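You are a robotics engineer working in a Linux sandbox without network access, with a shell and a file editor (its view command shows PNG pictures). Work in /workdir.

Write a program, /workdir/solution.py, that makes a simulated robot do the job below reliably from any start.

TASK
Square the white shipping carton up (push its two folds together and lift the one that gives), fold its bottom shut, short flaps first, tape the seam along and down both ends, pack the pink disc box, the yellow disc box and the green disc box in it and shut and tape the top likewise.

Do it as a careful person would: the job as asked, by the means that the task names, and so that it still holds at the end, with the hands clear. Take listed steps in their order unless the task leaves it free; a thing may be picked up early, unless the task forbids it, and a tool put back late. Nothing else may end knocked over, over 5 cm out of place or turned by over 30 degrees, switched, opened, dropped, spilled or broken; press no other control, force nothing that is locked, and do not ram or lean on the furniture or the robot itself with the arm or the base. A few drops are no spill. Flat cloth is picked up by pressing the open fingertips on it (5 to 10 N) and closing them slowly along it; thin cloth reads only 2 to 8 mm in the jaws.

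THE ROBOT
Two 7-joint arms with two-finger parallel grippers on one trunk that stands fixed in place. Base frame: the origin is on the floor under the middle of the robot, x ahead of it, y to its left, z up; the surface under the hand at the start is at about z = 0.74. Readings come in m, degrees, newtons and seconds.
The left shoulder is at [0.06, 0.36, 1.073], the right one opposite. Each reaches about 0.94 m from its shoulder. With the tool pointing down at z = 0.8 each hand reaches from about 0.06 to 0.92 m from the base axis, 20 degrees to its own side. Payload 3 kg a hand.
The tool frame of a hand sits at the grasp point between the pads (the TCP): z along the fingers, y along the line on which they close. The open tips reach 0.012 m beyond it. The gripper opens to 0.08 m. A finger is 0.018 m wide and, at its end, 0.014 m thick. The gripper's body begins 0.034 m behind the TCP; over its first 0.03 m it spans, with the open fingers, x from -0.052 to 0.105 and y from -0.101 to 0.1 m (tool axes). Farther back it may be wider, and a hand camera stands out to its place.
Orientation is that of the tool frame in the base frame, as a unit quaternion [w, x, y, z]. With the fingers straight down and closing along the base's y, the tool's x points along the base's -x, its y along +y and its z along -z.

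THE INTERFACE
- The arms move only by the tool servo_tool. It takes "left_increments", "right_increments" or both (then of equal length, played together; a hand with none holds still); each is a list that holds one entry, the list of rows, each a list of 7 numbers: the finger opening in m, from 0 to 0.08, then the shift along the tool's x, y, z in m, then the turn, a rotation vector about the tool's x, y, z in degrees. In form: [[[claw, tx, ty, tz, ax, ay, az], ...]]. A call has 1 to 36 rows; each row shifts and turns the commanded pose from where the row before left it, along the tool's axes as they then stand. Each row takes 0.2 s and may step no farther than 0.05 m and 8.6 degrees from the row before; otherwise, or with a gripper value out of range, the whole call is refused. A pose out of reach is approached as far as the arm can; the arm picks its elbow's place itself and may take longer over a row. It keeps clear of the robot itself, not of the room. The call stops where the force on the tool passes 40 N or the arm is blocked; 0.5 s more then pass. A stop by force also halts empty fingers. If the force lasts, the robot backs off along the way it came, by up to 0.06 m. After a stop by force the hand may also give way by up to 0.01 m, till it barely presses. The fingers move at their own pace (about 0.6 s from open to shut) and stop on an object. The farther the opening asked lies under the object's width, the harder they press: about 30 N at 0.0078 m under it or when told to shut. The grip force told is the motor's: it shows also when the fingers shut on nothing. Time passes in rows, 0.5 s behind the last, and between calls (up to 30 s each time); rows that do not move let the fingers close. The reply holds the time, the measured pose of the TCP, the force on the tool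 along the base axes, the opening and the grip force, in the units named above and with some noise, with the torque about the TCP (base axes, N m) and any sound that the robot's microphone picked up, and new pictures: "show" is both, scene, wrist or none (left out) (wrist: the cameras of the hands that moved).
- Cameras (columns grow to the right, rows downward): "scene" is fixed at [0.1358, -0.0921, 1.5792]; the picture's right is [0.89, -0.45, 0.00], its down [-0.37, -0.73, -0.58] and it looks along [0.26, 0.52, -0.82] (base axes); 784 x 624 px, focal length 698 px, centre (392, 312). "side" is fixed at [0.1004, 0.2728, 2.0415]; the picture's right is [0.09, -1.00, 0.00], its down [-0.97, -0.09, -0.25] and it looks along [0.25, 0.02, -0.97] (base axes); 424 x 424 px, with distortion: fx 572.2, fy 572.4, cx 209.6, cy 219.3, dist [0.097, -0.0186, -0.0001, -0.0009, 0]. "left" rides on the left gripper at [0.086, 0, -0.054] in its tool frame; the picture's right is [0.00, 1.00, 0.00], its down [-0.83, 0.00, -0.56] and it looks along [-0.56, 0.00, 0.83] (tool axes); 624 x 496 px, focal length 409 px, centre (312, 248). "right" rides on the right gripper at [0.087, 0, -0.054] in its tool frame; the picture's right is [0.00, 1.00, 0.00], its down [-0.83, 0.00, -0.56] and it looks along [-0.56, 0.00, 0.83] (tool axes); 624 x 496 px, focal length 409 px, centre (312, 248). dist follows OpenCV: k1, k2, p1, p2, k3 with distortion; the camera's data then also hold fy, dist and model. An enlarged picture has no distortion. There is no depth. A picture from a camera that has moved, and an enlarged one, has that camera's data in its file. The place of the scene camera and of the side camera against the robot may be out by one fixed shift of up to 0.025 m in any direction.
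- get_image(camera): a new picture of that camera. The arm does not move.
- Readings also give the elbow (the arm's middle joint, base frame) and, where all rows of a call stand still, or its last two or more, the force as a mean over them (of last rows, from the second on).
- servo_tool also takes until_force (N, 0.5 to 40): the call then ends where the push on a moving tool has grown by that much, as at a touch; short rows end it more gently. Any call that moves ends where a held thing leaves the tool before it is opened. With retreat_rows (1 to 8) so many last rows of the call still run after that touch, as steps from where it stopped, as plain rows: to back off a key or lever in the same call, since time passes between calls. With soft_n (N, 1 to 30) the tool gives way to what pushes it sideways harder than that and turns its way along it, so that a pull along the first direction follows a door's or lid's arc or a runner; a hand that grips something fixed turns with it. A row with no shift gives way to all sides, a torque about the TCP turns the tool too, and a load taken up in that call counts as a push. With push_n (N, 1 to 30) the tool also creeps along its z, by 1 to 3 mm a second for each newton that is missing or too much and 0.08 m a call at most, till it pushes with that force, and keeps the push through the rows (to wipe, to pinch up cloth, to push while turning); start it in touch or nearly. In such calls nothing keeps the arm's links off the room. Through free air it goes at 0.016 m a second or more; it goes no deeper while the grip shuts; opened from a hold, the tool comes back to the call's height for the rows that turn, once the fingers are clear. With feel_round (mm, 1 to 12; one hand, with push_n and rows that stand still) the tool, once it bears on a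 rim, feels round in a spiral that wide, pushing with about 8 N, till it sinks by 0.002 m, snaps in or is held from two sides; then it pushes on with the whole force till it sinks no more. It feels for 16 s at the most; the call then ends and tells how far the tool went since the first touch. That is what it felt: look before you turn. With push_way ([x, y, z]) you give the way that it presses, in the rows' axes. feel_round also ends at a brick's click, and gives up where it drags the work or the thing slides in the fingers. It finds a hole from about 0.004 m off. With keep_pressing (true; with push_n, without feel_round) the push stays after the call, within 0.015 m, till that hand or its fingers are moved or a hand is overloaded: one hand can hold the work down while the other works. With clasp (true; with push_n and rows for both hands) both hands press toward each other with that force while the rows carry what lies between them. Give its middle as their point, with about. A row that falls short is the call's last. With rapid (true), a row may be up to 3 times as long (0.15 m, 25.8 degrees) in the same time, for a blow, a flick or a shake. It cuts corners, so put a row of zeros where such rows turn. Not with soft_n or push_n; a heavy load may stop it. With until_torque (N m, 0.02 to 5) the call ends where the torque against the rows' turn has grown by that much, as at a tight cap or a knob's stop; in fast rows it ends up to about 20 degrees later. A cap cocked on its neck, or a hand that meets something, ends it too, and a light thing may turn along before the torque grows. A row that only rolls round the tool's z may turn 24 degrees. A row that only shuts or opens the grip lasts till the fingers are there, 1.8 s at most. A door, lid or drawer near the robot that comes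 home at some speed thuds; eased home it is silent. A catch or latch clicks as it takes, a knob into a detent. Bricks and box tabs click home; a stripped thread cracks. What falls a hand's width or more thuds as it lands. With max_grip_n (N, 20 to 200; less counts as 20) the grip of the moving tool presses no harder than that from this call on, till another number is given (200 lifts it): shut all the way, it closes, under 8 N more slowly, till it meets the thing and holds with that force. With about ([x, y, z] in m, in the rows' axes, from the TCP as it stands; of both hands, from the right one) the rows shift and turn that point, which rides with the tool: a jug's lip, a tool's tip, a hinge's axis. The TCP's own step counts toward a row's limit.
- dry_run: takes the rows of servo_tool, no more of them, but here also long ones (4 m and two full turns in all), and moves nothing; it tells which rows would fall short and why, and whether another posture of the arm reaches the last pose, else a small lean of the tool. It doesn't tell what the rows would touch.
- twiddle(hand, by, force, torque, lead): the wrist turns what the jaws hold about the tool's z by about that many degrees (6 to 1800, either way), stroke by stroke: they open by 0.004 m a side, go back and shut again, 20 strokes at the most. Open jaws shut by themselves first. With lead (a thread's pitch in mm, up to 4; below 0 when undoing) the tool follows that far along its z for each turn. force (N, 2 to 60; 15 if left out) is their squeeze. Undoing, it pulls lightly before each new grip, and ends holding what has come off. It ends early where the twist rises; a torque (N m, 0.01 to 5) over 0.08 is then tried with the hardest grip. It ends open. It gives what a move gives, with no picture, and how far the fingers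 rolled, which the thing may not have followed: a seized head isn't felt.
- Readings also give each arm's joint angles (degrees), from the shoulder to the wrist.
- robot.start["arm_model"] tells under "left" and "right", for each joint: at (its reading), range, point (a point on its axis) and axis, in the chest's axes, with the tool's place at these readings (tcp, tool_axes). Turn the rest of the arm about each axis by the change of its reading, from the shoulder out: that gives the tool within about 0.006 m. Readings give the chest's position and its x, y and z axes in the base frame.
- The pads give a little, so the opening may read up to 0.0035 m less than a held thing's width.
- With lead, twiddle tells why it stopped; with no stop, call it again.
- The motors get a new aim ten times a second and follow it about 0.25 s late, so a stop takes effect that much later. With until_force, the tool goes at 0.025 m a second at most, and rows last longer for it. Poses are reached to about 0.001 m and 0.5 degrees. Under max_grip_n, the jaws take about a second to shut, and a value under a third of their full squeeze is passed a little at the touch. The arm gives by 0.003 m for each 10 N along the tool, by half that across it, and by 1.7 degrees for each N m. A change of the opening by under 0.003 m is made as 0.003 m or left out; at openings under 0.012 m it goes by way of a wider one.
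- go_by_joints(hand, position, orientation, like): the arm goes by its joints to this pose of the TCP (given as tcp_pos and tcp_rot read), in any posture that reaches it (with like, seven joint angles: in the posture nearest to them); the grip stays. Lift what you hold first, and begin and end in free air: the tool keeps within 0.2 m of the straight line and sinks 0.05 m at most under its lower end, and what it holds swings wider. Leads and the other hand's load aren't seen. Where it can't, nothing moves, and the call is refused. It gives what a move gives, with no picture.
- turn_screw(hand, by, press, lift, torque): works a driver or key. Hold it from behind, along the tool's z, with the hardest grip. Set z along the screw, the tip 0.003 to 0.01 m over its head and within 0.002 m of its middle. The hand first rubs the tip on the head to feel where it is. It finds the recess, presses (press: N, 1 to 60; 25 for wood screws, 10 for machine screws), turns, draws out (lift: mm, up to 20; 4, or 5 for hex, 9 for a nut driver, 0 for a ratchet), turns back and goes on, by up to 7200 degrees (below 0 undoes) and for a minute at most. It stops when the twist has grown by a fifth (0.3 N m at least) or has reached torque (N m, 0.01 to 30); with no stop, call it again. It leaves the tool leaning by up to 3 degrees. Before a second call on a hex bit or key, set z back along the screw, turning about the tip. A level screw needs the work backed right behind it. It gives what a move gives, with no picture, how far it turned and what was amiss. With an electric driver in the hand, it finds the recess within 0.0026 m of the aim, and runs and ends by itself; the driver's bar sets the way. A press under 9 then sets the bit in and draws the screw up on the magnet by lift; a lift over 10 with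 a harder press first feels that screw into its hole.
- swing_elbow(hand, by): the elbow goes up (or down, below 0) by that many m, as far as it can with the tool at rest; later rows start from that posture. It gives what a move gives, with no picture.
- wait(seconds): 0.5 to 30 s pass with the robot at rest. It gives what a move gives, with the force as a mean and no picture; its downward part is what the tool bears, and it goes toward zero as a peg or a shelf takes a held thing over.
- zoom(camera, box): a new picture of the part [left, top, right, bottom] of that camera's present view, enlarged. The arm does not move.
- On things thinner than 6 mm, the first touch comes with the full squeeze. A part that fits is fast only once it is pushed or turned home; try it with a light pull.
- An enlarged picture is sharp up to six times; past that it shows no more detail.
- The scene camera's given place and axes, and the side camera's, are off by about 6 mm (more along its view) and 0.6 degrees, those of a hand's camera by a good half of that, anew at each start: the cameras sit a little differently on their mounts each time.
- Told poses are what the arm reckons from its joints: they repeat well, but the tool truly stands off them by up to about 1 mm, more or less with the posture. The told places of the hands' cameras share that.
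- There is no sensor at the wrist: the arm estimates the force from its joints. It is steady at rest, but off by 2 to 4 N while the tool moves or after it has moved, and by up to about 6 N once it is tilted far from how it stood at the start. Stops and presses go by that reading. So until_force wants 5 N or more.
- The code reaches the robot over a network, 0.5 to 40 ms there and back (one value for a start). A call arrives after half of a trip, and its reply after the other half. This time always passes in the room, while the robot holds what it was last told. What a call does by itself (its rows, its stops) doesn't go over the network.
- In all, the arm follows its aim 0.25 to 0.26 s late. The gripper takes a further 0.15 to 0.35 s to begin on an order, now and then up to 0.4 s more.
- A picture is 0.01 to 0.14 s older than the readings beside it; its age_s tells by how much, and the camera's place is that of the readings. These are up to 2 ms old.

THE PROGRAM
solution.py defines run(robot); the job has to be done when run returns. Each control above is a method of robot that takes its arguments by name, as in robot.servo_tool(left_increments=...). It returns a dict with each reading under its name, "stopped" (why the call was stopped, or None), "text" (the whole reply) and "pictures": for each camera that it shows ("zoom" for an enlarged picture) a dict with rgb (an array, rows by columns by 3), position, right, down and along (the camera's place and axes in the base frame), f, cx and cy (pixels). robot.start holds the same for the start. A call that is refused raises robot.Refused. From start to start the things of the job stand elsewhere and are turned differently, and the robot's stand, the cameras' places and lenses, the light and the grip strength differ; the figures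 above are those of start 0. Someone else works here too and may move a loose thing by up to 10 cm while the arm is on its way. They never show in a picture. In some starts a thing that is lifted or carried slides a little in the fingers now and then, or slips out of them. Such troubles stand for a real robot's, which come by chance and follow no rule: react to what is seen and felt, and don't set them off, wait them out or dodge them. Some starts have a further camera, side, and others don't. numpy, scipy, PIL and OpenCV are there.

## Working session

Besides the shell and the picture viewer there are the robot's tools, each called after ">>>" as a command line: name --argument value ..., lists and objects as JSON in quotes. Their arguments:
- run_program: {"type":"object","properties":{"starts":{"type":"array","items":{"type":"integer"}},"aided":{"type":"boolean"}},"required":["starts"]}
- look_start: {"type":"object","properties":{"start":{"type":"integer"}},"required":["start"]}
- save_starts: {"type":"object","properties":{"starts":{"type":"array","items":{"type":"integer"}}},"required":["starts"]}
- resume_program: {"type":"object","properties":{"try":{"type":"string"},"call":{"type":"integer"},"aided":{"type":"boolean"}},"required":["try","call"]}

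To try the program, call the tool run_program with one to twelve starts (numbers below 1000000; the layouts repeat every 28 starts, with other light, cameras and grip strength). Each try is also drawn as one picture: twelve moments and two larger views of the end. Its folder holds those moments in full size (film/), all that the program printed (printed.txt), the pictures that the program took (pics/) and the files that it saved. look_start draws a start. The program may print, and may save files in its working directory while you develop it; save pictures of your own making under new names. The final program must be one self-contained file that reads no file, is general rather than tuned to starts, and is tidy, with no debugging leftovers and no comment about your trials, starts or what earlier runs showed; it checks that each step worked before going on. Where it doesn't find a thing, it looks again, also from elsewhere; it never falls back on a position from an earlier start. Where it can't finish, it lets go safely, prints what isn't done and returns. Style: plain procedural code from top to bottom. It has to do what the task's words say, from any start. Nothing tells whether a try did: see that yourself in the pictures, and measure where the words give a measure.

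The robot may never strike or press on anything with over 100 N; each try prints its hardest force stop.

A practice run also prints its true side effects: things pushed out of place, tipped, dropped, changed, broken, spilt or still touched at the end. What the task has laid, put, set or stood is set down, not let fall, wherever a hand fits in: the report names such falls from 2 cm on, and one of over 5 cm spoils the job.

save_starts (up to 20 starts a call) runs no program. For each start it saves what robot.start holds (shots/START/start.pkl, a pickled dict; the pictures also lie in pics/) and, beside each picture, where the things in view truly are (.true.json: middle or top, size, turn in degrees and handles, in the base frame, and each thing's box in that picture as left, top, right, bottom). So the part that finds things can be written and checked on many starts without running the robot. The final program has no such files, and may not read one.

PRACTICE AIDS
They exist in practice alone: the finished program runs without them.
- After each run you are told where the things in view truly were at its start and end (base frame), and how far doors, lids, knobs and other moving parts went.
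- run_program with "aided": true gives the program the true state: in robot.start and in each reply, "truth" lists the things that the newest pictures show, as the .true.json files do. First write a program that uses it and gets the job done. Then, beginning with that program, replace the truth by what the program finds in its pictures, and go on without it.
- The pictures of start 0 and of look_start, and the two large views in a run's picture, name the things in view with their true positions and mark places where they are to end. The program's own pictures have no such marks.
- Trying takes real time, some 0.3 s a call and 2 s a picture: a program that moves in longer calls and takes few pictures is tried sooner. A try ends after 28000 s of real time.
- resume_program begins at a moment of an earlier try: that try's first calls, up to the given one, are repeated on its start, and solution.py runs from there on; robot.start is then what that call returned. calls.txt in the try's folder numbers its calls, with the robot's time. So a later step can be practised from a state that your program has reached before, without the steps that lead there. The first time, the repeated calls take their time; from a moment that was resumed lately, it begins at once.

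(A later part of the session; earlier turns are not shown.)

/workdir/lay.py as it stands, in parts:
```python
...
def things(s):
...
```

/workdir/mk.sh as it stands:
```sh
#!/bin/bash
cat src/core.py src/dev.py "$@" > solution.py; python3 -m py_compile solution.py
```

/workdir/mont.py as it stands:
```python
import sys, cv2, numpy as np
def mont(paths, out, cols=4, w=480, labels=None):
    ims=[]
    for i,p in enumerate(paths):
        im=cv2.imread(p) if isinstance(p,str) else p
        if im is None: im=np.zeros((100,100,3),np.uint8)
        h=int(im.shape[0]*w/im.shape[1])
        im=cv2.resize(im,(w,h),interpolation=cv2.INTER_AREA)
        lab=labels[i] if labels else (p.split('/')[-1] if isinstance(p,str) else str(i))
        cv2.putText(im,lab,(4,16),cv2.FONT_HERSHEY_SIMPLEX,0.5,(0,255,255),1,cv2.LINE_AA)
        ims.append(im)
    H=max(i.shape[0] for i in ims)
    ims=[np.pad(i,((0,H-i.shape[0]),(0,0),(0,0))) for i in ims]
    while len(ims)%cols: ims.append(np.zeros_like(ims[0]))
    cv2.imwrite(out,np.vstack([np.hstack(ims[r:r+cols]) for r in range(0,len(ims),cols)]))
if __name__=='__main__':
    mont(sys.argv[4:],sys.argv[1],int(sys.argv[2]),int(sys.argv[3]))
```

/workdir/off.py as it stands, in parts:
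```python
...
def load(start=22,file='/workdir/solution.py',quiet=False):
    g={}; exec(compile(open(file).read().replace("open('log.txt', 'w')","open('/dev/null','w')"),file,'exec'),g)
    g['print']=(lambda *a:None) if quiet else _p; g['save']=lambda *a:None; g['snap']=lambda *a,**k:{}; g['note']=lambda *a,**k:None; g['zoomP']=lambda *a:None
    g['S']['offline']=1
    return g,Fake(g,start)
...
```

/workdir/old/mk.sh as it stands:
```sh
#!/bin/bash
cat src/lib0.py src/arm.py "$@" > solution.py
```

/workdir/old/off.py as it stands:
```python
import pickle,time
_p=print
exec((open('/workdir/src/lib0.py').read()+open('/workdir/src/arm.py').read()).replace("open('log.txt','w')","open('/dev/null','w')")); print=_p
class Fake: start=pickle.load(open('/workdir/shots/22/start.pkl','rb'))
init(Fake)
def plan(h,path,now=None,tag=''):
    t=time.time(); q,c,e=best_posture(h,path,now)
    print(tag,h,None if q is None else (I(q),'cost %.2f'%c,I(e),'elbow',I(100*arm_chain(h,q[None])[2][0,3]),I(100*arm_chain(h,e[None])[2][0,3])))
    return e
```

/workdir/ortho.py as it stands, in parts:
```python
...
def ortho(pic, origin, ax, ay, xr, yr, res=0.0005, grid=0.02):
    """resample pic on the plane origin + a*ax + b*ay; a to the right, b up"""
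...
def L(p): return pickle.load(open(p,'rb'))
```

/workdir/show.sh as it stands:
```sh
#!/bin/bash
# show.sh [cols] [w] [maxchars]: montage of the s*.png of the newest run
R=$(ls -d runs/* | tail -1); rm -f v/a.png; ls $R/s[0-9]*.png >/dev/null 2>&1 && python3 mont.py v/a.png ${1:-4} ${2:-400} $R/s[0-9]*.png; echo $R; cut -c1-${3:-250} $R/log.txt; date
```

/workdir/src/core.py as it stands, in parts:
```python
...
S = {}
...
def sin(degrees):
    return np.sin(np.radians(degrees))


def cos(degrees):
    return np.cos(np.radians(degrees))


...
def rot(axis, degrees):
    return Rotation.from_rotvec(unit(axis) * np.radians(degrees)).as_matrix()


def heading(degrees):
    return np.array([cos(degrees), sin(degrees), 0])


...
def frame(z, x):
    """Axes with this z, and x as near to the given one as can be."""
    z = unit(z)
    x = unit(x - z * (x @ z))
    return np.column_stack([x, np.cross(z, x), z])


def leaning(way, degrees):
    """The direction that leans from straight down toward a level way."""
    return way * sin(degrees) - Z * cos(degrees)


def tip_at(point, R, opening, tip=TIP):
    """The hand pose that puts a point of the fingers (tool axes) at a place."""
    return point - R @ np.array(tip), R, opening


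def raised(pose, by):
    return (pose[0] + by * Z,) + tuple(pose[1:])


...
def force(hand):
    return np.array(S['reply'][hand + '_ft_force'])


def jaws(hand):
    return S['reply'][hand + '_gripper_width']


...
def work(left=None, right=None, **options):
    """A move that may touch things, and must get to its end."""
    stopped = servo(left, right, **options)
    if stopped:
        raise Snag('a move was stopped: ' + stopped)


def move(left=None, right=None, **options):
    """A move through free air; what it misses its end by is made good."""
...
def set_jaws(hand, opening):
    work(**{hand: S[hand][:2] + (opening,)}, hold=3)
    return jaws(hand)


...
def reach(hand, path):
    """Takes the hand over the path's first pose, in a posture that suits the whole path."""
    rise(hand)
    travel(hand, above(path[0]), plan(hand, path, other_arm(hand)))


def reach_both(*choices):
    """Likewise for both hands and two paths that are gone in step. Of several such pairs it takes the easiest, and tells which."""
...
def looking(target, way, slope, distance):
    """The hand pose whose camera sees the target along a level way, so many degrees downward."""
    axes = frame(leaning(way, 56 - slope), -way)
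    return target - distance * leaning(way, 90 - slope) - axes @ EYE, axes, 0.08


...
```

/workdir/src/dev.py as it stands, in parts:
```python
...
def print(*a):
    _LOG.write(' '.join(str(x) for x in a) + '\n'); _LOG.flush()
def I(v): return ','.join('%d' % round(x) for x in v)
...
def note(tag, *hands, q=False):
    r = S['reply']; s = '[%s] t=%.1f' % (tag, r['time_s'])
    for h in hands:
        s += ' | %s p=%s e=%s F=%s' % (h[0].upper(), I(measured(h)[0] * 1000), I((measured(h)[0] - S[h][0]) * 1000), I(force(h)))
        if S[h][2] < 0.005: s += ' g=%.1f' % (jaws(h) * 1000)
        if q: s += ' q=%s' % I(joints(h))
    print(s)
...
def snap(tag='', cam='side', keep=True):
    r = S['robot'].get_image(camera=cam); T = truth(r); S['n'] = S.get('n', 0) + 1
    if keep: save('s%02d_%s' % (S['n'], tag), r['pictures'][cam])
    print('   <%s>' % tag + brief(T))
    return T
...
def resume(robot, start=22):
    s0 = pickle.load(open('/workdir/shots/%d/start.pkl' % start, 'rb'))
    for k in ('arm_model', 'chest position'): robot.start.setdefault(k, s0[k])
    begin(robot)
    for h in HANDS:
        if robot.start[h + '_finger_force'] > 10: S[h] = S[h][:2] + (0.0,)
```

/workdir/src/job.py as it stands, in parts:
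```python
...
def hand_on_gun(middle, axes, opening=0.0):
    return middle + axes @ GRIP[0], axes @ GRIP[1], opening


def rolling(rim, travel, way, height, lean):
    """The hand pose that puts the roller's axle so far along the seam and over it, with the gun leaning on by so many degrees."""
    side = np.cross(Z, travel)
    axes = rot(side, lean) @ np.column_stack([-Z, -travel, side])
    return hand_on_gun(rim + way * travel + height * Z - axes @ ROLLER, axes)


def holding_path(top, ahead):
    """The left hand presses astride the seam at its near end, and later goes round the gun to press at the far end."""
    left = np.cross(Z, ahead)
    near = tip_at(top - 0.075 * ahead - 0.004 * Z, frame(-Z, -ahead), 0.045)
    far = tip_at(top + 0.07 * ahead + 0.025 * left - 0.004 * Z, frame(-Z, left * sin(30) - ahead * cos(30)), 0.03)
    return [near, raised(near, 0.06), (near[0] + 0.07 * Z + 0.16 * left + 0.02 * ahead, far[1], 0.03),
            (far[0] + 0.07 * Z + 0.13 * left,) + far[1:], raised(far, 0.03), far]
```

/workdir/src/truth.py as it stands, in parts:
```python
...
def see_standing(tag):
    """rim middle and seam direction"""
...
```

```bash
cd /workdir; python3 - <<'E'
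import pickle,numpy as np,cv2,json
from ortho import ortho
from lay import things
ims=[]
for s,cam in ((24,'scene'),(4,'side'),(17,'side'),(21,'scene')):
    st=pickle.load(open('shots/%d/start.pkl'%s,'rb')); T,b=things(s)
    if 'red tape gun' not in T: continue
    g=T['red tape gun']; a=np.radians(g['yaw']); ax=np.array([np.cos(a),np.sin(a),0]); ay=np.array([-ax[1],ax[0],0])
    ims.append(ortho(st['pictures'][cam],g['centre'],ax,ay,(-.18,.18),(-.09,.09),0.0006,0.02))
cv2.imwrite('v/b.png',np.hstack(ims[:2]))
E
ls runs/02[3-6]*/ | head -60
```

```text
runs/023_start22/:
calls.txt
film
film.png
log.txt
pics
printed.txt
s01_l0.pkl
s01_l0.png
s02_l1.pkl
s02_l1.png
s03_l2.pkl
s03_l2.png
solution.py

runs/024_start22/:
calls.txt
film
film.png
log.txt
pics
printed.txt
s01_l.pkl
s01_l.png
s02_l.pkl
s02_l.png
solution.py

runs/025_start22/:
calls.txt
film
film.png
log.txt
pics
printed.txt
s01_turned.pkl
s01_turned.png
s02_let.pkl
s02_let.png
s03_pre.pkl
s03_pre.png
s04_30.pkl
s04_30.png
s05_60.pkl
s05_60.png
s06_90.pkl
s06_90.png
s07_rel.pkl
s07_rel.png
s08_rel20.pkl
s08_rel20.png
s09_90b.pkl
s09_90b.png
s10_relhold.pkl
s10_relhold.png
s11_105.pkl
s11_105.png
s12_relover.pkl
s12_relover.png
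solution.py
```

View /workdir/v/b.png

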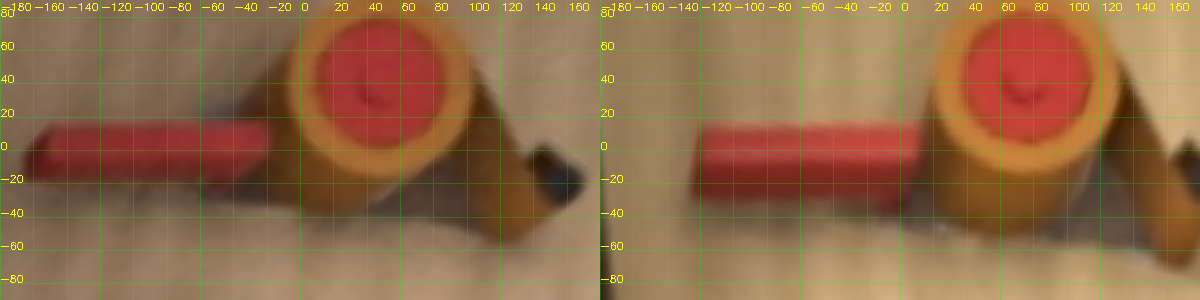

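```bash
cd /workdir; python3 mont.py v/b.png 3 520 runs/023*/s0*.png runs/024*/s0*.png
```

```text
(no output)
```

View /workdir/v/b.png

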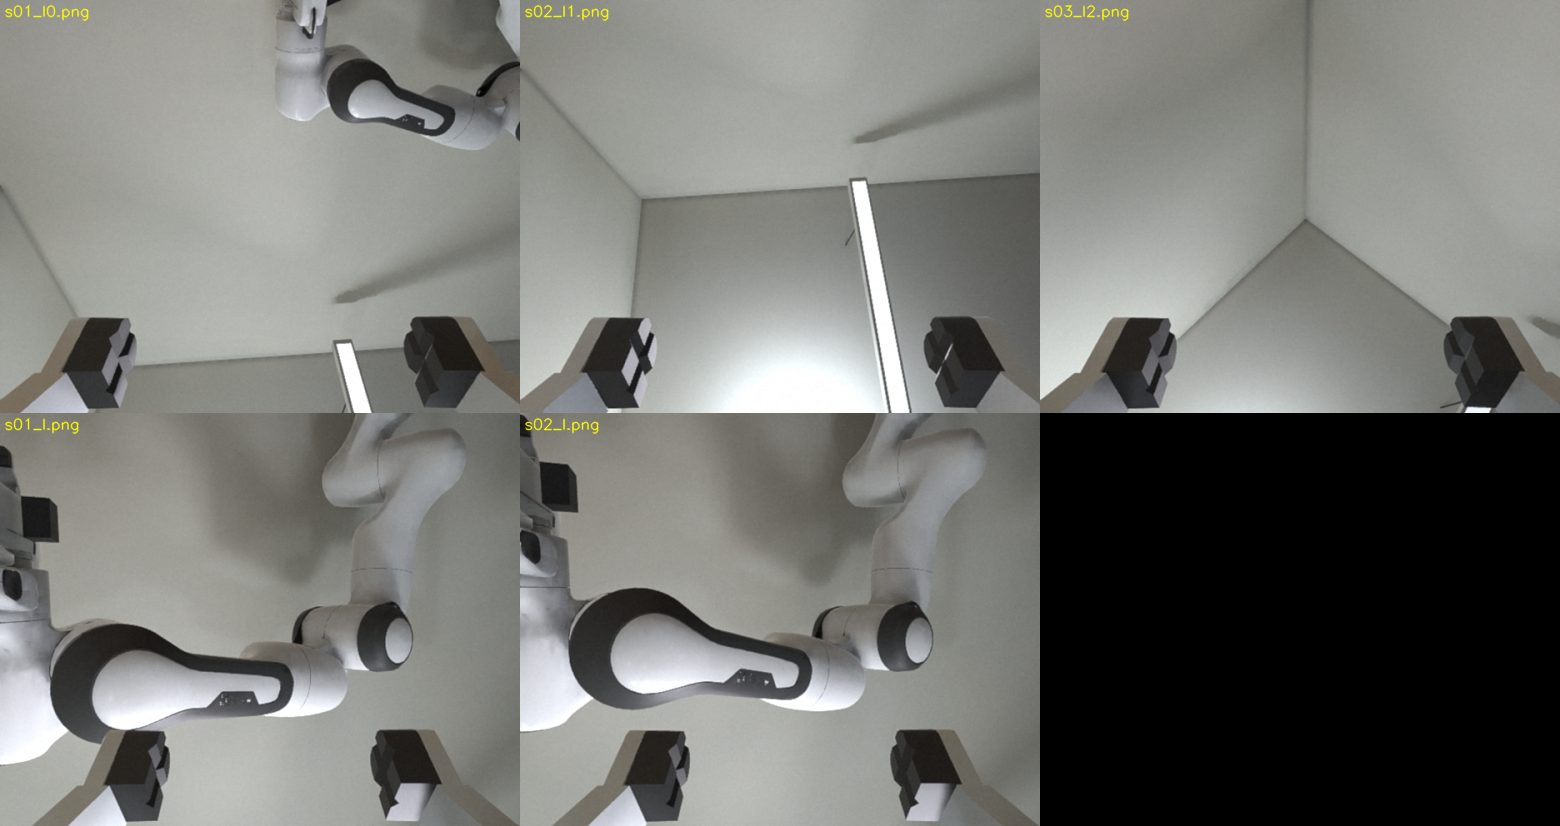

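```bash
cd /workdir; python3 - <<'E'
s=open('src/job.py').read()
a=s.index('def holding_path')
s=s[:a]+'''def holding_path(top, ahead):
    """The left hand presses astride the seam at its near end, and later, out of the gun's way, beside the tape."""
    left = np.cross(Z, ahead)
    near = tip_at(top - 0.075 * ahead - 0.004 * Z, frame(-Z, -ahead), 0.045)
    side = tip_at(top + 0.03 * ahead + 0.052 * left - 0.004 * Z, frame(leaning(-left, 40), left), 0.05, (0.009, 0, 0.012))
    return [near, raised(near, 0.06), (near[0] + 0.08 * Z + 0.17 * left + 0.02 * ahead, near[1], 0.05),
            (side[0] + 0.08 * Z + 0.08 * left,) + side[1:], raised(side, 0.02), side]
'''
open('src/job.py','w').write(s)
E
cat > src/x1.py <<'E'
def run(robot):
    resume(robot); S['plans']=2; S['watch']=('C',)
    rim,ahead=see_standing('long'); top=rim+0.0015*Z
    gun=np.array([0.589,-0.186,0.769]),rot(Z,10); t=-ahead
    p=looking(gun[0],heading(10),89,0.36); reach('right',[p]); move(right=p); snap('gun','right')
    h=holding_path(top,ahead)
    grasp=hand_on_gun(*gun,0.07); k=-8
    way=[rolling(top,t,*k) for k in ((-0.13,-0.05,k),(-0.1,0.01,k),(0.0,0.01,-18),(0.0,0.01,-18),(0.0,0.01,-18),(0.0,0.01,-18),(0.0,0.01,-18),(0.0,0.01,-18),(0.1,0.01,48),(0.115,-0.05,48),(0.115,-0.05,20))]
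    lifted=raised(hand_on_gun(*gun),0.27); beside=rolling(top+0.15*np.cross(ahead,Z),t,-0.13,0.03,k)
    reach_both((h[:1]*5+h+h[-1:]*3,[grasp,lifted,beside]+way))
    move(left=raised(h[0],0.06)); work(left=h[0],step=0.005,hold=3); note('held','left',q=True)
    move(right=raised(grasp,0.05)); snap('pre','right'); move(right=grasp,step=0.01); print(set_jaws('right',0))
    work(right=raised(S['right'],0.02),step=0.005); work(right=lifted,step=0.012); 
    move(right=beside,turn=4,step=0.02); note('upright','left','right',q=True); snap('up','right'); snap('up','scene')
    move(right=[rolling(top,t,-0.13,0.03,k),rolling(top,t,-0.125,-0.045,k)],step=0.01,hold=3); note('wall','left','right',q=True); snap('wall','side')
    for a in np.arange(0.119,0.104,-0.0015):
        work(right=rolling(top,t,-a,-0.045,k),hold=4); note('press %.4f'%a,'left','right')
        if S['heard']: break
    snap('wall','side')
E
./mk.sh src/job.py src/truth.py src/x1.py; python3 off.py | grep -v press
```

```text
   reach right rank 1.1 s 22,-12,-5,132,-3,48,9 -> 32,2,14,137,125,50,13 
0.0
ok: 28 calls, 51 s, cpu 1.4
```

>>> resume_program --try "036_start22" --call 73 --aided true

```text
start 22: the program ran to its end; ended at 269 s after 31 calls; force stops 0; side effects: order back bottom is still touched; order front bottom is still touched; tape gun is still touched; picture: runs/037_start22/film.png
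truly, at the start (base frame, m): white shipping carton middle [0.57, 0.19, 0.741], turned -90.0 degrees; disc box middle [0.439, 0.422, 0.778], turned 115.0 degrees; white shipping carton inside top [0.525, 0.19, 0.813], turned -90.0 degrees; disc box middle [0.542, 0.429, 0.778], turned 42.0 degrees; disc box middle [0.754, 0.37, 0.778], turned 150.0 degrees; white shipping carton back bottom flap middle [0.485, 0.05, 0.75], turned to 0.0 degrees (shut 90.0, open 0.0); white shipping carton right bottom flap middle [0.488, 0.02, 0.744], turned to -0.0 degrees (shut 90.0, open 0.0); white shipping carton back wall middle [0.57, 0.05, 0.75], turned to 178.0 degrees (shut 90.0, open 0.0); white shipping carton right wall middle [0.57, 0.02, 0.744], turned to 2.0 degrees (shut 90.0, open 0.0); white shipping carton back top flap middle [0.655, 0.05, 0.75], turned to 0.0 degrees (shut 90.0, open 0.0); white shipping carton right top flap middle [0.652, 0.02, 0.744], turned to -0.0 degrees (shut 90.0, open 0.0); red tape gun middle [0.589, -0.186, 0.769], turned 10.0 degrees; white shipping carton front bottom flap middle [0.485, 0.19, 0.741], turned to 0.0 degrees (shut 90.0, open 0.0); white shipping carton left bottom flap middle [0.488, 0.22, 0.747], turned to 0.0 degrees (shut 90.0, open 0.0); white shipping carton left wall middle [0.57, 0.22, 0.747], turned to 2.0 degrees (shut 90.0, open 0.0); white shipping carton front top flap middle [0.655, 0.19, 0.741], turned to 0.0 degrees (shut 90.0, open 0.0)
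truly, at the end (base frame, m): white shipping carton middle [0.554, 0.191, 0.86], turned -176.0 degrees; disc box middle [0.439, 0.422, 0.778], turned 115.0 degrees; disc box middle [0.542, 0.429, 0.778], turned 42.0 degrees; disc box middle [0.754, 0.37, 0.778], turned 150.0 degrees; white shipping carton right bottom flap middle [0.493, 0.115, 0.907], turned to 90.0 degrees (shut 90.0, open 0.0); red tape gun middle [0.741, 0.133, 0.999], turned -179.0 degrees; white shipping carton right wall middle [0.458, 0.112, 0.86], turned to 89.9 degrees (shut 90.0, open 0.0); white shipping carton back bottom flap middle [0.562, 0.084, 0.91], turned to 90.3 degrees (shut 90.0, open 0.0); white shipping carton front bottom flap middle [0.557, 0.156, 0.91], turned to 90.3 degrees (shut 90.0, open 0.0); white shipping carton back wall middle [0.565, 0.048, 0.86], turned to 90.1 degrees (shut 90.0, open 0.0); white shipping carton left bottom flap middle [0.625, 0.125, 0.907], turned to 90.0 degrees (shut 90.0, open 0.0); white shipping carton right top flap middle [0.458, 0.112, 0.778], turned to 0.2 degrees (shut 90.0, open 0.0); white shipping carton back top flap middle [0.565, 0.049, 0.775], turned to 1.5 degrees (shut 90.0, open 0.0); white shipping carton front top flap middle [0.554, 0.191, 0.775], turned to 1.0 degrees (shut 90.0, open 0.0); white shipping carton left top flap middle [0.661, 0.127, 0.778], turned to 0.0 degrees (shut 90.0, open 0.0); leaflet middle [0.909, 0.12, 0.873], turned -90.0 degrees
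truly, parts that move: white shipping carton back bottom flap turns from 90 (shut) to 0 (open) degrees: 0 at the start, -1.5 to 90.3 on the way, 90.3 at the end; white shipping carton right bottom flap turns from 90 (shut) to 0 (open) degrees: -0 at the start, -0 to 110.7 on the way, 90 at the end; white shipping carton back wall turns from 90 (shut) to 0 (open) degrees: 178 at the start, 87.4 to 178 on the way, 90.1 at the end; white shipping carton right wall turns from 90 (shut) to 0 (open) degrees: 2 at the start, 2 to 92.6 on the way, 89.9 at the end; white shipping carton back top flap turns from 90 (shut) to 0 (open) degrees: 0 at the start, 0 to 2 on the way, 1.5 at the end; white shipping carton right top flap turns from 90 (shut) to 0 (open) degrees: -0 at the start, -0 to 0.2 on the way, 0.2 at the end; white shipping carton front bottom flap turns from 90 (shut) to 0 (open) degrees: 0 at the start, -1.1 to 90.3 on the way, 90.3 at the end; white shipping carton left bottom flap turns from 90 (shut) to 0 (open) degrees: 0 at the start, 0 to 104.6 on the way, 90 at the end
```

```bash
cd /workdir; ./show.sh 3 500; tail -3 $(ls -d runs/* | tail -1)/calls.txt
```

```text
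runs/037_start22
   <long> fbf=52 bbf=52 rbf=87 rw=90 lbf=87 | C 554,191,860 yaw -176 tilt 90
   <gun> bbf=52 fbf=52 lbf=87 rbf=87 rw=90 | C 554,191,860 yaw -176 tilt 90
   reach right rank 1.1 s -1,-12,18,132,3,48,4 -> -14,5,58,136,116,51,14 
[held] t=233.8 | L p=485,114,923 e=1,0,4 F=-3,-1,12 q=-16,5,45,138,-6,38,39
   <pre> rbf=90 rw=90 bbf=90 fbf=90 lbf=90 btf=2 | C 554,191,860 yaw -176 tilt 90
0.0221
[upright] t=252.3 | L p=486,114,923 e=1,0,4 F=-2,-2,10 q=-16,5,45,138,-6,38,39 | R p=757,-19,1111 e=1,-1,0 F=0,-2,-6 g=21.8 q=-5,42,26,75,67,70,77
   <up> rbf=90 rw=90 bbf=90 fbf=90 lbf=90 btf=2 | C 554,191,860 yaw -176 tilt 90
   <up> rbf=90 rw=90 bbf=90 fbf=90 lbf=90 btf=2 | C 554,191,860 yaw -176 tilt 90
[wall] t=258.1 | L p=486,114,923 e=1,0,4 F=-2,-2,12 q=-16,5,45,138,-6,38,39 | R p=742,130,1036 e=1,-1,0 F=0,-2,-6 g=21.8 q=9,55,28,64,66,57,78
   <wall> rbf=90 rw=90 bbf=90 fbf=90 lbf=90 | C 554,191,860 yaw -176 tilt 90
[press 0.1190] t=259.6 | L p=486,114,923 e=1,0,4 F=-2,-2,12 | R p=736,130,1036 e=1,0,0 F=0,-2,-7 g=21.8
[press 0.1175] t=261.2 | L p=486,114,923 e=1,0,4 F=-2,-2,12 | R p=734,130,1036 e=1,-1,0 F=0,-1,-6 g=21.8
[press 0.1160] t=262.7 | L p=486,114,923 e=1,0,4 F=-2,-2,12 | R p=733,130,1037 e=2,0,0 F=0,-2,-6 g=21.8
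[press 0.1145] t=264.2 | L p=486,114,923 e=1,0,4 F=-2,-2,12 | R p=731,130,1037 e=1,0,1 F=0,-2,-6 g=21.8
[press 0.1130] t=265.7 | L p=486,114,923 e=1,0,4 F=-2,-1,12 | R p=731,129,1037 e=2,-1,0 F=1,-2,-6 g=21.8
[press 0.1115] t=267.2 | L p=486,114,923 e=1,0,4 F=-2,-2,12 | R p=729,129,1037 e=2,0,1 F=2,-1,-6 g=21.8
     !! t=268.7 heard: rip
[press 0.1100] t=268.7 | L p=486,114,923 e=1,0,4 F=-2,-1,12 | R p=728,129,1036 e=3,-1,0 F=4,-1,-6 g=21.8
   <wall> rbf=90 rw=90 bbf=90 fbf=90 lbf=90 | C 554,191,860 yaw -176 tilt 90
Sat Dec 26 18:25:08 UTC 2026
102 267.2 s servo_tool
103 268.7 s servo_tool
104 268.8 s get_image
```

View /workdir/v/a.png

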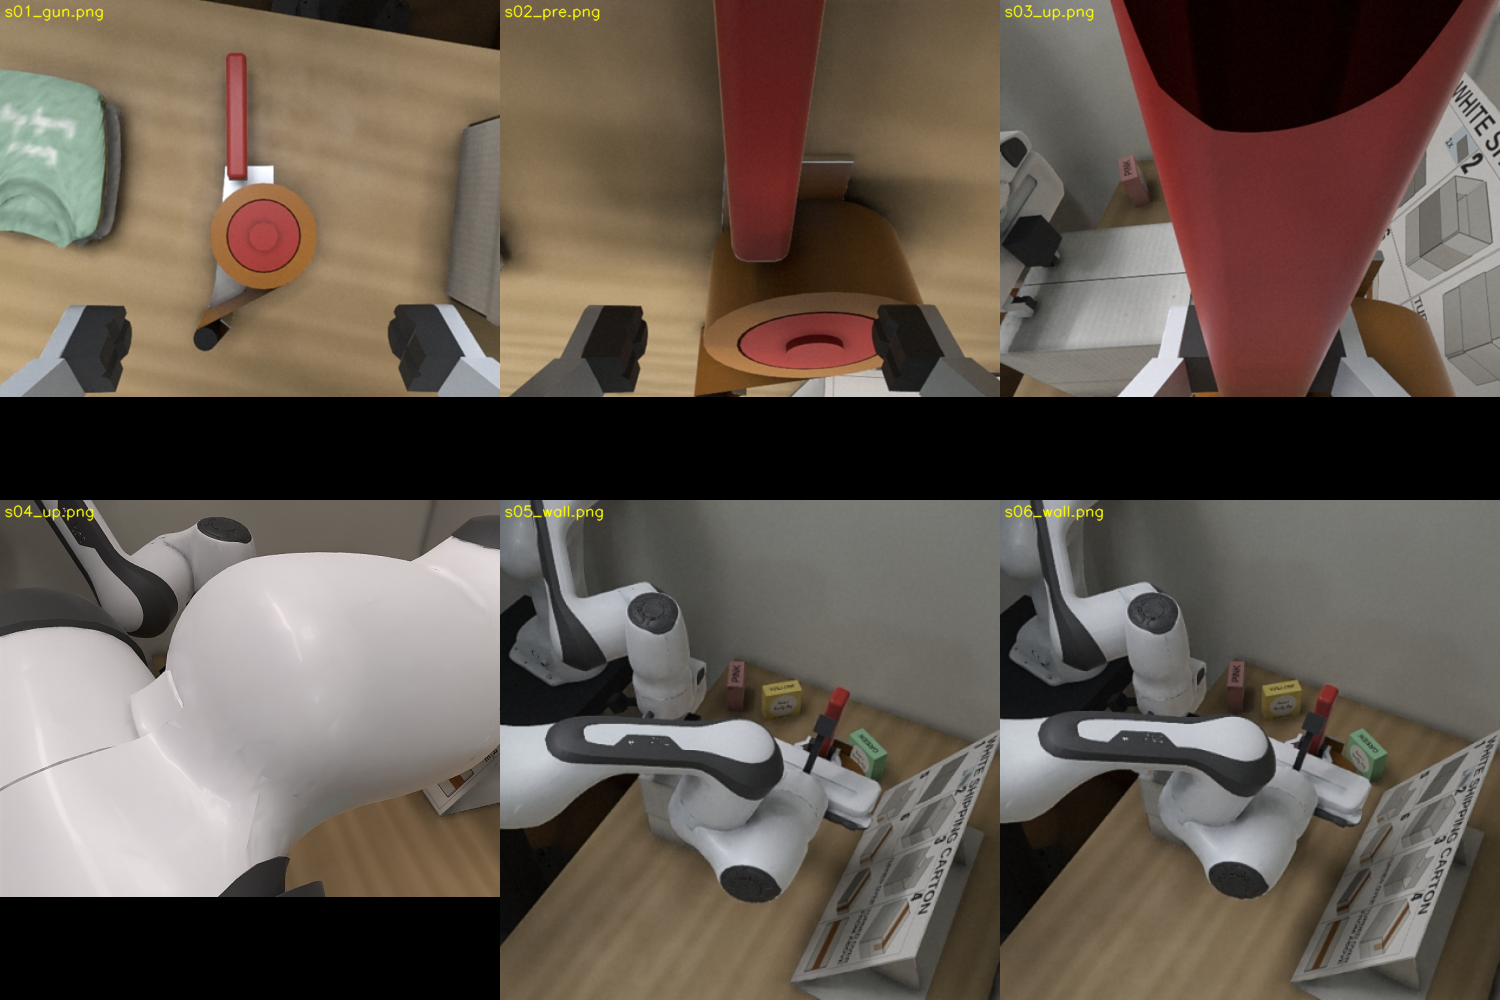

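```bash
cd /workdir; cat > src/x1.py <<'E'
def run(robot):
    resume(robot); S['plans']=2; S['watch']=('C',); S['quiet']=1
    ahead=heading(4.2); top=np.array([0.5595,0.1195,0.9115]); t=-ahead
    h=holding_path(top,ahead); S['left']=h[0]
    S['right']=rolling(top,t,-0.11,-0.045,-8)
    def seg(a,z,k,**o):
        S['heard']=[]; work(right=rolling(top,t,a,z,k),step=0.004,turn=3,hold=3,**o)
        print('%.4f %.4f %d'%(a,z,k),'F',I(force('right')),'g %.1f'%(jaws('right')*1000),S['heard'],'L',I(force('left')))
    for z in (-0.055,-0.065,-0.045,-0.03,-0.015,-0.003): seg(-0.1095,z,-8)
    for b in (30,60,90): seg(-0.1-0.0095*cos(b),-0.003+0.0125*sin(b),-8)
    for a in (-0.085,-0.07,-0.05,-0.03,-0.015,0): seg(a,0.0095,-8-(a+0.1)*100)
    snap('half','side')
    work(left=h[1:5],step=0.02); work(left=h[5],step=0.004,hold=3); note('hold2','left',q=True); snap('hold2','side')
    for a in (0.02,0.04,0.06,0.08,0.098): seg(a,0.0095-a*0.02,-18+a*660)
    for b in (30,60,90): seg(0.098+0.0125*sin(b),-0.003+0.0105*cos(b),48)
    for z in (-0.015,-0.03,-0.045,-0.055): seg(0.1105,z,48)
    note('near','right',q=True)
    for k in (42,36,30,24,18):
        seg(0.1105,-0.055,k)
        if 'snap' in S['heard']: break
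    seg(0.14,-0.05,k); snap('cut','scene')
    work(right=[rolling(top,t,0.15,0.06,k),rolling(top-0.2*Y,t,0.15,0.06,k)],step=0.02)
    work(left=raised(h[5],0.05),step=0.01)
    for way,sl in ((rot(Z,-25)@ahead,50),(rot(Z,-115)@ahead,55)):
        p=looking(top-0.03*Z,way,sl,0.33); reach('left',[p]); move(left=p); snap('res','left')
E
./mk.sh src/job.py src/truth.py src/x1.py
```

```text
(no output)
```

>>> resume_program --try "037_start22" --call 103 --aided true

```text
start 22: the program crashed; ended at 347 s after 36 calls; force stops 1, the hardest at 44 N; side effects: order front bottom is still touched; tape gun is still touched; picture: runs/038_start22/film.png
truly, at the start (base frame, m): white shipping carton middle [0.57, 0.19, 0.741], turned -90.0 degrees; disc box middle [0.439, 0.422, 0.778], turned 115.0 degrees; white shipping carton inside top [0.525, 0.19, 0.813], turned -90.0 degrees; disc box middle [0.542, 0.429, 0.778], turned 42.0 degrees; disc box middle [0.754, 0.37, 0.778], turned 150.0 degrees; white shipping carton back bottom flap middle [0.485, 0.05, 0.75], turned to 0.0 degrees (shut 90.0, open 0.0); white shipping carton right bottom flap middle [0.488, 0.02, 0.744], turned to -0.0 degrees (shut 90.0, open 0.0); white shipping carton back wall middle [0.57, 0.05, 0.75], turned to 178.0 degrees (shut 90.0, open 0.0); white shipping carton right wall middle [0.57, 0.02, 0.744], turned to 2.0 degrees (shut 90.0, open 0.0); white shipping carton back top flap middle [0.655, 0.05, 0.75], turned to 0.0 degrees (shut 90.0, open 0.0); white shipping carton right top flap middle [0.652, 0.02, 0.744], turned to -0.0 degrees (shut 90.0, open 0.0); red tape gun middle [0.589, -0.186, 0.769], turned 10.0 degrees; white shipping carton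 front bottom flap middle [0.485, 0.19, 0.741], turned to 0.0 degrees (shut 90.0, open 0.0); white shipping carton left bottom flap middle [0.488, 0.22, 0.747], turned to 0.0 degrees (shut 90.0, open 0.0); white shipping carton left wall middle [0.57, 0.22, 0.747], turned to 2.0 degrees (shut 90.0, open 0.0); white shipping carton front top flap middle [0.655, 0.19, 0.741], turned to 0.0 degrees (shut 90.0, open 0.0)
truly, at the end (base frame, m): disc box middle [0.439, 0.422, 0.778], turned 115.0 degrees; white shipping carton inside top [0.56, 0.122, 0.905], turned -176.0 degrees; disc box middle [0.542, 0.429, 0.778], turned 42.0 degrees; disc box middle [0.754, 0.37, 0.778], turned 150.0 degrees; white shipping carton front bottom flap middle [0.557, 0.158, 0.91], turned to 90.4 degrees (shut 90.0, open 0.0); white shipping carton left bottom flap middle [0.625, 0.127, 0.907], turned to 90.1 degrees (shut 90.0, open 0.0); red tape gun middle [0.455, 0.119, 1.043], turned 8.0 degrees; white shipping carton back bottom flap middle [0.562, 0.086, 0.91], turned to 90.4 degrees (shut 90.0, open 0.0); white shipping carton left wall middle [0.661, 0.129, 0.86], turned to 89.8 degrees (shut 90.0, open 0.0); white shipping carton right bottom flap middle [0.493, 0.117, 0.907], turned to 90.2 degrees (shut 90.0, open 0.0); white shipping carton back wall middle [0.565, 0.051, 0.86], turned to 90.2 degrees (shut 90.0, open 0.0); white shipping carton right wall middle [0.458, 0.114, 0.86], turned to 89.8 degrees (shut 90.0, open 0.0); white shipping carton left top flap middle [0.661, 0.129, 0.778], turned to 0.0 degrees (shut 90.0, open 0.0); white shipping carton back top flap middle [0.565, 0.05, 0.775], turned to -0.3 degrees (shut 90.0, open 0.0); white shipping carton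 right top flap middle [0.458, 0.115, 0.778], turned to 0.2 degrees (shut 90.0, open 0.0); leaflet middle [0.909, 0.12, 0.873], turned -90.0 degrees
truly, parts that move: white shipping carton back bottom flap turns from 90 (shut) to 0 (open) degrees: 0 at the start, 0 to 90.4 on the way, 90.4 at the end; white shipping carton right bottom flap turns from 90 (shut) to 0 (open) degrees: -0 at the start, -0 to 90.2 on the way, 90.2 at the end; white shipping carton back wall turns from 90 (shut) to 0 (open) degrees: 178 at the start, 90.1 to 178 on the way, 90.2 at the end; white shipping carton right wall turns from 90 (shut) to 0 (open) degrees: 2 at the start, 2 to 89.9 on the way, 89.8 at the end; white shipping carton back top flap turns from 90 (shut) to 0 (open) degrees: 0 at the start, -0.3 to 1.6 on the way, -0.3 at the end; white shipping carton right top flap turns from 90 (shut) to 0 (open) degrees: -0 at the start, -0 to 0.2 on the way, 0.2 at the end; white shipping carton front bottom flap turns from 90 (shut) to 0 (open) degrees: 0 at the start, 0 to 90.4 on the way, 90.4 at the end; white shipping carton left bottom flap turns from 90 (shut) to 0 (open) degrees: 0 at the start, 0 to 90.1 on the way, 90.1 at the end
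Traceback (most recent call last):
  File "solution.py", line 633, in run
    seg(0.1105,-0.055,k)
    ~~~^^^^^^^^^^^^^^^^^
  File "solution.py", line 621, in seg
    S['heard']=[]; work(right=rolling(top,t,a,z,k),step=0.004,turn=3,hold=3,**o)
                   ~~~~^^^^^^^^^^^^^^^^^^^^^^^^^^^^^^^^^^^^^^^^^^^^^^^^^^^^^^^^^
  File "solution.py", line 155, in work
    raise Snag('a move was stopped: ' + stopped)
<run_path>.Snag: a move was stopped: stopped in row 4 (right hand): the force on the tool passed its limit at 44 N (the readings are from after the stop); the commanded pose is now the measured one
```

```bash
cd /workdir; ./show.sh 3 480; tail -3 $(ls -d runs/* | tail -1)/calls.txt
```

```text
runs/038_start22
-0.1095 -0.0550 -8 F 3,-1,-5 g 21.8 [] L -2,-1,12
-0.1095 -0.0650 -8 F 4,0,-4 g 21.8 [] L -2,-2,12
-0.1095 -0.0450 -8 F 4,-2,-4 g 21.8 [] L -2,-1,12
-0.1095 -0.0300 -8 F 4,-4,-5 g 21.8 [] L -3,-1,12
-0.1095 -0.0150 -8 F 5,-2,-7 g 21.8 [] L -3,-1,12
-0.1095 -0.0030 -8 F 5,-2,-7 g 21.8 ['rip'] L -3,-1,12
-0.1082 0.0032 -8 F 4,-1,-4 g 21.8 ['rip'] L -3,-2,12
-0.1048 0.0078 -8 F 3,-1,-4 g 21.8 [] L -2,-2,12
-0.1000 0.0095 -8 F 4,-2,-2 g 21.8 [] L -2,-2,12
-0.0850 0.0095 -9 F 3,-2,1 g 21.8 [] L -2,-2,11
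-0.0700 0.0095 -11 F 2,-2,1 g 21.8 ['rip'] L -2,-1,11
-0.0500 0.0095 -13 F 2,-3,2 g 21.8 ['rip'] L -2,-2,11
-0.0300 0.0095 -15 F 1,-2,2 g 21.8 ['rip'] L -2,-2,11
-0.0150 0.0095 -16 F 1,-2,1 g 21.8 ['rip'] L -2,-1,11
0.0000 0.0095 -18 F 1,-2,-1 g 21.8 ['rip'] L -2,-2,11
   <half> rbf=90 rw=90 bbf=90 fbf=90 lbf=90 | C 554,191,860 yaw -176 tilt 90
[hold2] t=303.8 | L p=585,175,926 e=0,1,3 F=-1,-2,11 q=-4,13,16,129,58,42,-120
   <hold2> fbf=90 lbf=90 bbf=90 rbf=90 rw=90 | C 554,191,860 yaw -176 tilt 90
0.0200 0.0091 -4 F 1,-1,2 g 21.8 ['rip'] L -1,-2,11
0.0400 0.0087 8 F 2,-2,6 g 21.8 ['rip'] L -1,-2,11
0.0600 0.0083 21 F 2,-2,6 g 21.8 ['rip'] L -1,-2,11
0.0800 0.0079 34 F 3,-2,4 g 22.1 ['rip'] L -1,-1,11
0.0980 0.0075 46 F 2,-2,2 g 22.1 ['rip'] L -1,-2,11
0.1043 0.0061 48 F 2,-1,2 g 22.1 [] L -1,-2,11
0.1088 0.0023 48 F 0,-1,4 g 22.4 [] L 0,-2,10
0.1105 -0.0030 48 F 0,-1,6 g 23.0 [] L 0,-1,10
0.1105 -0.0150 48 F 0,-2,7 g 24.9 [] L 0,-2,10
0.1105 -0.0300 48 F 0,-2,8 g 26.9 ['rip'] L 0,-2,10
0.1105 -0.0450 48 F 0,-3,10 g 28.8 ['rip'] L 0,-2,10
0.1105 -0.0550 48 F -2,-3,12 g 30.2 [] L 0,-1,10
[near] t=337.0 | R p=342,104,1004 e=1,3,5 F=-2,-3,12 g=30.2 q=3,0,47,148,138,57,-32
0.1105 -0.0550 42 F -1,-4,12 g 31.1 ['rip'] L 0,-1,10
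0.1105 -0.0550 36 F -2,-3,16 g 32.2 [] L 0,-1,10
0.1105 -0.0550 30 F -2,-2,20 g 33.6 ['rip'] L 1,-1,10
0.1105 -0.0550 24 F -7,-5,27 g 35.3 ['rip'] L 2,1,9
     !! t=346.7 stopped in row 4 (right hand): the force on the tool passed its limit at 44 N (the readings are from after the stop); the commande
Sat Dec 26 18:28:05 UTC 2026
137 343.3 s servo_tool
138 345.4 s servo_tool
139 346.7 s servo_tool
```

View /workdir/v/a.png

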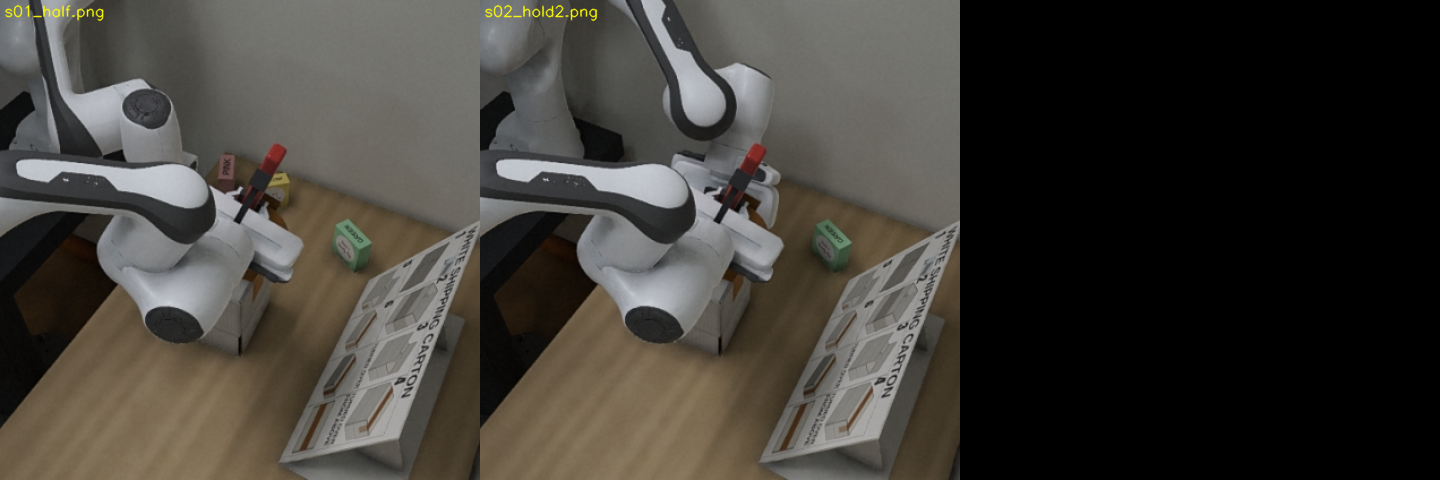

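```bash
cd /workdir; python3 - <<'E'
import pickle,numpy as np,cv2,json
from ortho import ortho,L
pic=L('runs/037_start22/s01_gun.pkl')
a=np.radians(10); ax=np.array([np.cos(a),np.sin(a),0]); ay=np.array([-ax[1],ax[0],0])
cv2.imwrite('v/b.png',ortho(pic,[0.589,-0.186,0.795],ax,ay,(-.17,.17),(-.08,.08),0.00025,0.02))
E
```

```text
(no output)
```

View /workdir/v/b.png

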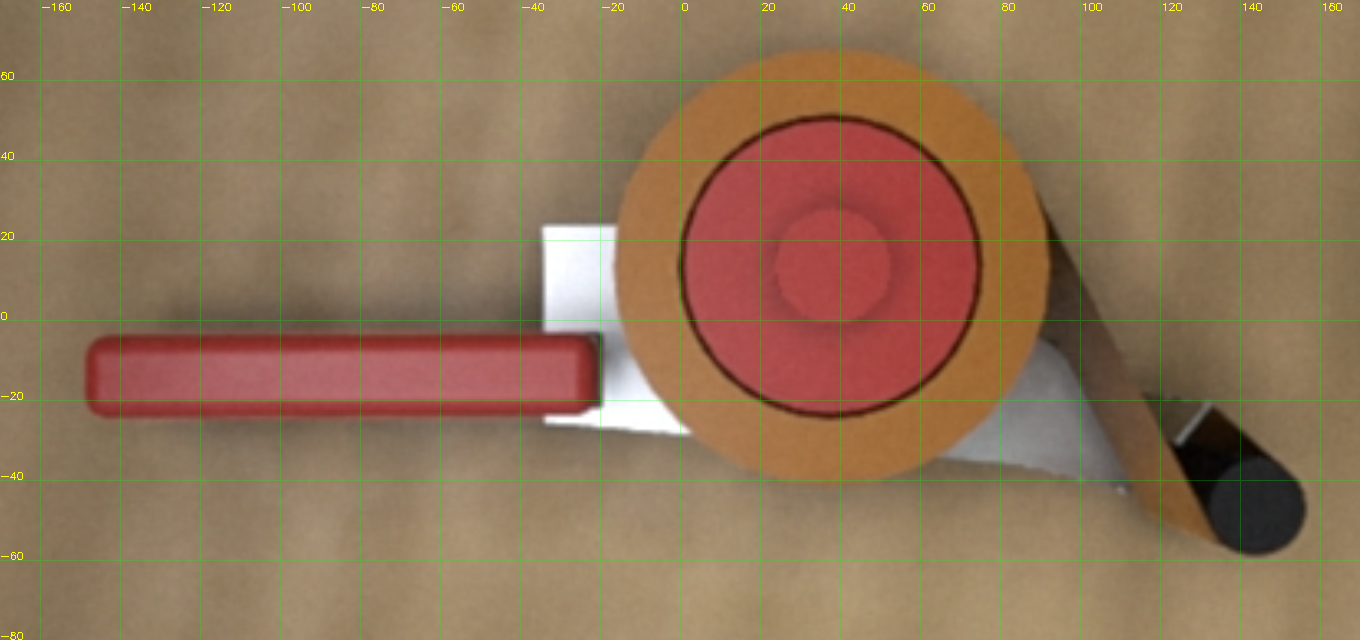

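```bash
cd /workdir; python3 - <<'E'
s=open('src/x1.py').read()
a=s.index("    for z in (-0.055,-0.065"); b=s.index("    note('near'")
s=s[:a].replace("S['left']=h[0]","S['left']=h[5]").replace("rolling(top,t,-0.11,-0.045,-8)","rolling(top,t,0.08,0.0079,34.8)")+'''    for key in ((0.1,0.0085,36),(0.108,0.008,40),(0.116,0.006,45),(0.124,0.003,50),(0.124,-0.008,56),(0.118,-0.008,56),(0.115,-0.008,56),(0.113,-0.008,56),(0.111,-0.008,56)): seg(*key)
    for z in (-0.018,-0.028,-0.038,-0.048,-0.058): seg(0.111,z,56)
'''+s[b:].replace("(42,36,30,24,18)","(50,44,40,36,32,28,24,20)").replace("seg(0.1105,-0.055,k)","seg(0.112,-0.058,k)")
open('src/x1.py','w').write(s)
E
./mk.sh src/job.py src/truth.py src/x1.py
```

```text
(no output)
```

>>> resume_program --try "038_start22" --call 126 --aided true

```text
start 22: the program ran to its end; ended at 371 s after 30 calls; force stops 0; side effects: tape gun is still touched; picture: runs/039_start22/film.png
truly, at the start (base frame, m): white shipping carton middle [0.57, 0.19, 0.741], turned -90.0 degrees; disc box middle [0.439, 0.422, 0.778], turned 115.0 degrees; white shipping carton inside top [0.525, 0.19, 0.813], turned -90.0 degrees; disc box middle [0.542, 0.429, 0.778], turned 42.0 degrees; disc box middle [0.754, 0.37, 0.778], turned 150.0 degrees; white shipping carton back bottom flap middle [0.485, 0.05, 0.75], turned to 0.0 degrees (shut 90.0, open 0.0); white shipping carton right bottom flap middle [0.488, 0.02, 0.744], turned to -0.0 degrees (shut 90.0, open 0.0); white shipping carton back wall middle [0.57, 0.05, 0.75], turned to 178.0 degrees (shut 90.0, open 0.0); white shipping carton right wall middle [0.57, 0.02, 0.744], turned to 2.0 degrees (shut 90.0, open 0.0); white shipping carton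 back top flap middle [0.655, 0.05, 0.75], turned to 0.0 degrees (shut 90.0, open 0.0); white shipping carton right top flap middle [0.652, 0.02, 0.744], turned to -0.0 degrees (shut 90.0, open 0.0); red tape gun middle [0.589, -0.186, 0.769], turned 10.0 degrees; white shipping carton front bottom flap middle [0.485, 0.19, 0.741], turned to 0.0 degrees (shut 90.0, open 0.0); white shipping carton left bottom flap middle [0.488, 0.22, 0.747], turned to 0.0 degrees (shut 90.0, open 0.0); white shipping carton left wall middle [0.57, 0.22, 0.747], turned to 2.0 degrees (shut 90.0, open 0.0); white shipping carton front top flap middle [0.655, 0.19, 0.741], turned to 0.0 degrees (shut 90.0, open 0.0)
truly, at the end (base frame, m): white shipping carton middle [0.554, 0.192, 0.86], turned -175.0 degrees; disc box middle [0.439, 0.422, 0.778], turned 115.0 degrees; white shipping carton inside top [0.56, 0.121, 0.905], turned -175.0 degrees; disc box middle [0.542, 0.429, 0.778], turned 42.0 degrees; disc box middle [0.754, 0.37, 0.778], turned 150.0 degrees; red tape gun middle [0.356, -0.09, 1.111], turned 4.0 degrees; white shipping carton front bottom flap middle [0.557, 0.157, 0.91], turned to 90.3 degrees (shut 90.0, open 0.0); white shipping carton left bottom flap middle [0.626, 0.126, 0.907], turned to 90.0 degrees (shut 90.0, open 0.0); white shipping carton back bottom flap middle [0.563, 0.085, 0.91], turned to 90.1 degrees (shut 90.0, open 0.0); white shipping carton right bottom flap middle [0.494, 0.115, 0.907], turned to 90.0 degrees (shut 90.0, open 0.0); white shipping carton left wall middle [0.661, 0.129, 0.86], turned to 89.8 degrees (shut 90.0, open 0.0); white shipping carton back wall middle [0.566, 0.049, 0.86], turned to 90.2 degrees (shut 90.0,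 open 0.0); white shipping carton right wall middle [0.459, 0.113, 0.86], turned to 89.8 degrees (shut 90.0, open 0.0); white shipping carton front top flap middle [0.555, 0.191, 0.775], turned to 1.6 degrees (shut 90.0, open 0.0); white shipping carton left top flap middle [0.661, 0.129, 0.778], turned to 0.0 degrees (shut 90.0, open 0.0); white shipping carton right top flap middle [0.459, 0.113, 0.778], turned to 0.2 degrees (shut 90.0, open 0.0)
truly, parts that move: white shipping carton back bottom flap turns from 90 (shut) to 0 (open) degrees: 0 at the start, 0 to 90.3 on the way, 90.1 at the end; white shipping carton right bottom flap turns from 90 (shut) to 0 (open) degrees: -0 at the start, -0 to 90 on the way, 90 at the end; white shipping carton back wall turns from 90 (shut) to 0 (open) degrees: 178 at the start, 90.1 to 178 on the way, 90.2 at the end; white shipping carton right wall turns from 90 (shut) to 0 (open) degrees: 2 at the start, 2 to 89.9 on the way, 89.8 at the end; white shipping carton back top flap turns from 90 (shut) to 0 (open) degrees: 0 at the start, 0 to 1.5 on the way, 0.8 at the end; white shipping carton right top flap turns from 90 (shut) to 0 (open) degrees: -0 at the start, -0 to 0.2 on the way, 0.2 at the end; white shipping carton front bottom flap turns from 90 (shut) to 0 (open) degrees: 0 at the start, 0 to 90.3 on the way, 90.3 at the end; white shipping carton left bottom flap turns from 90 (shut) to 0 (open) degrees: 0 at the start, 0 to 90 on the way, 90 at the end
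```

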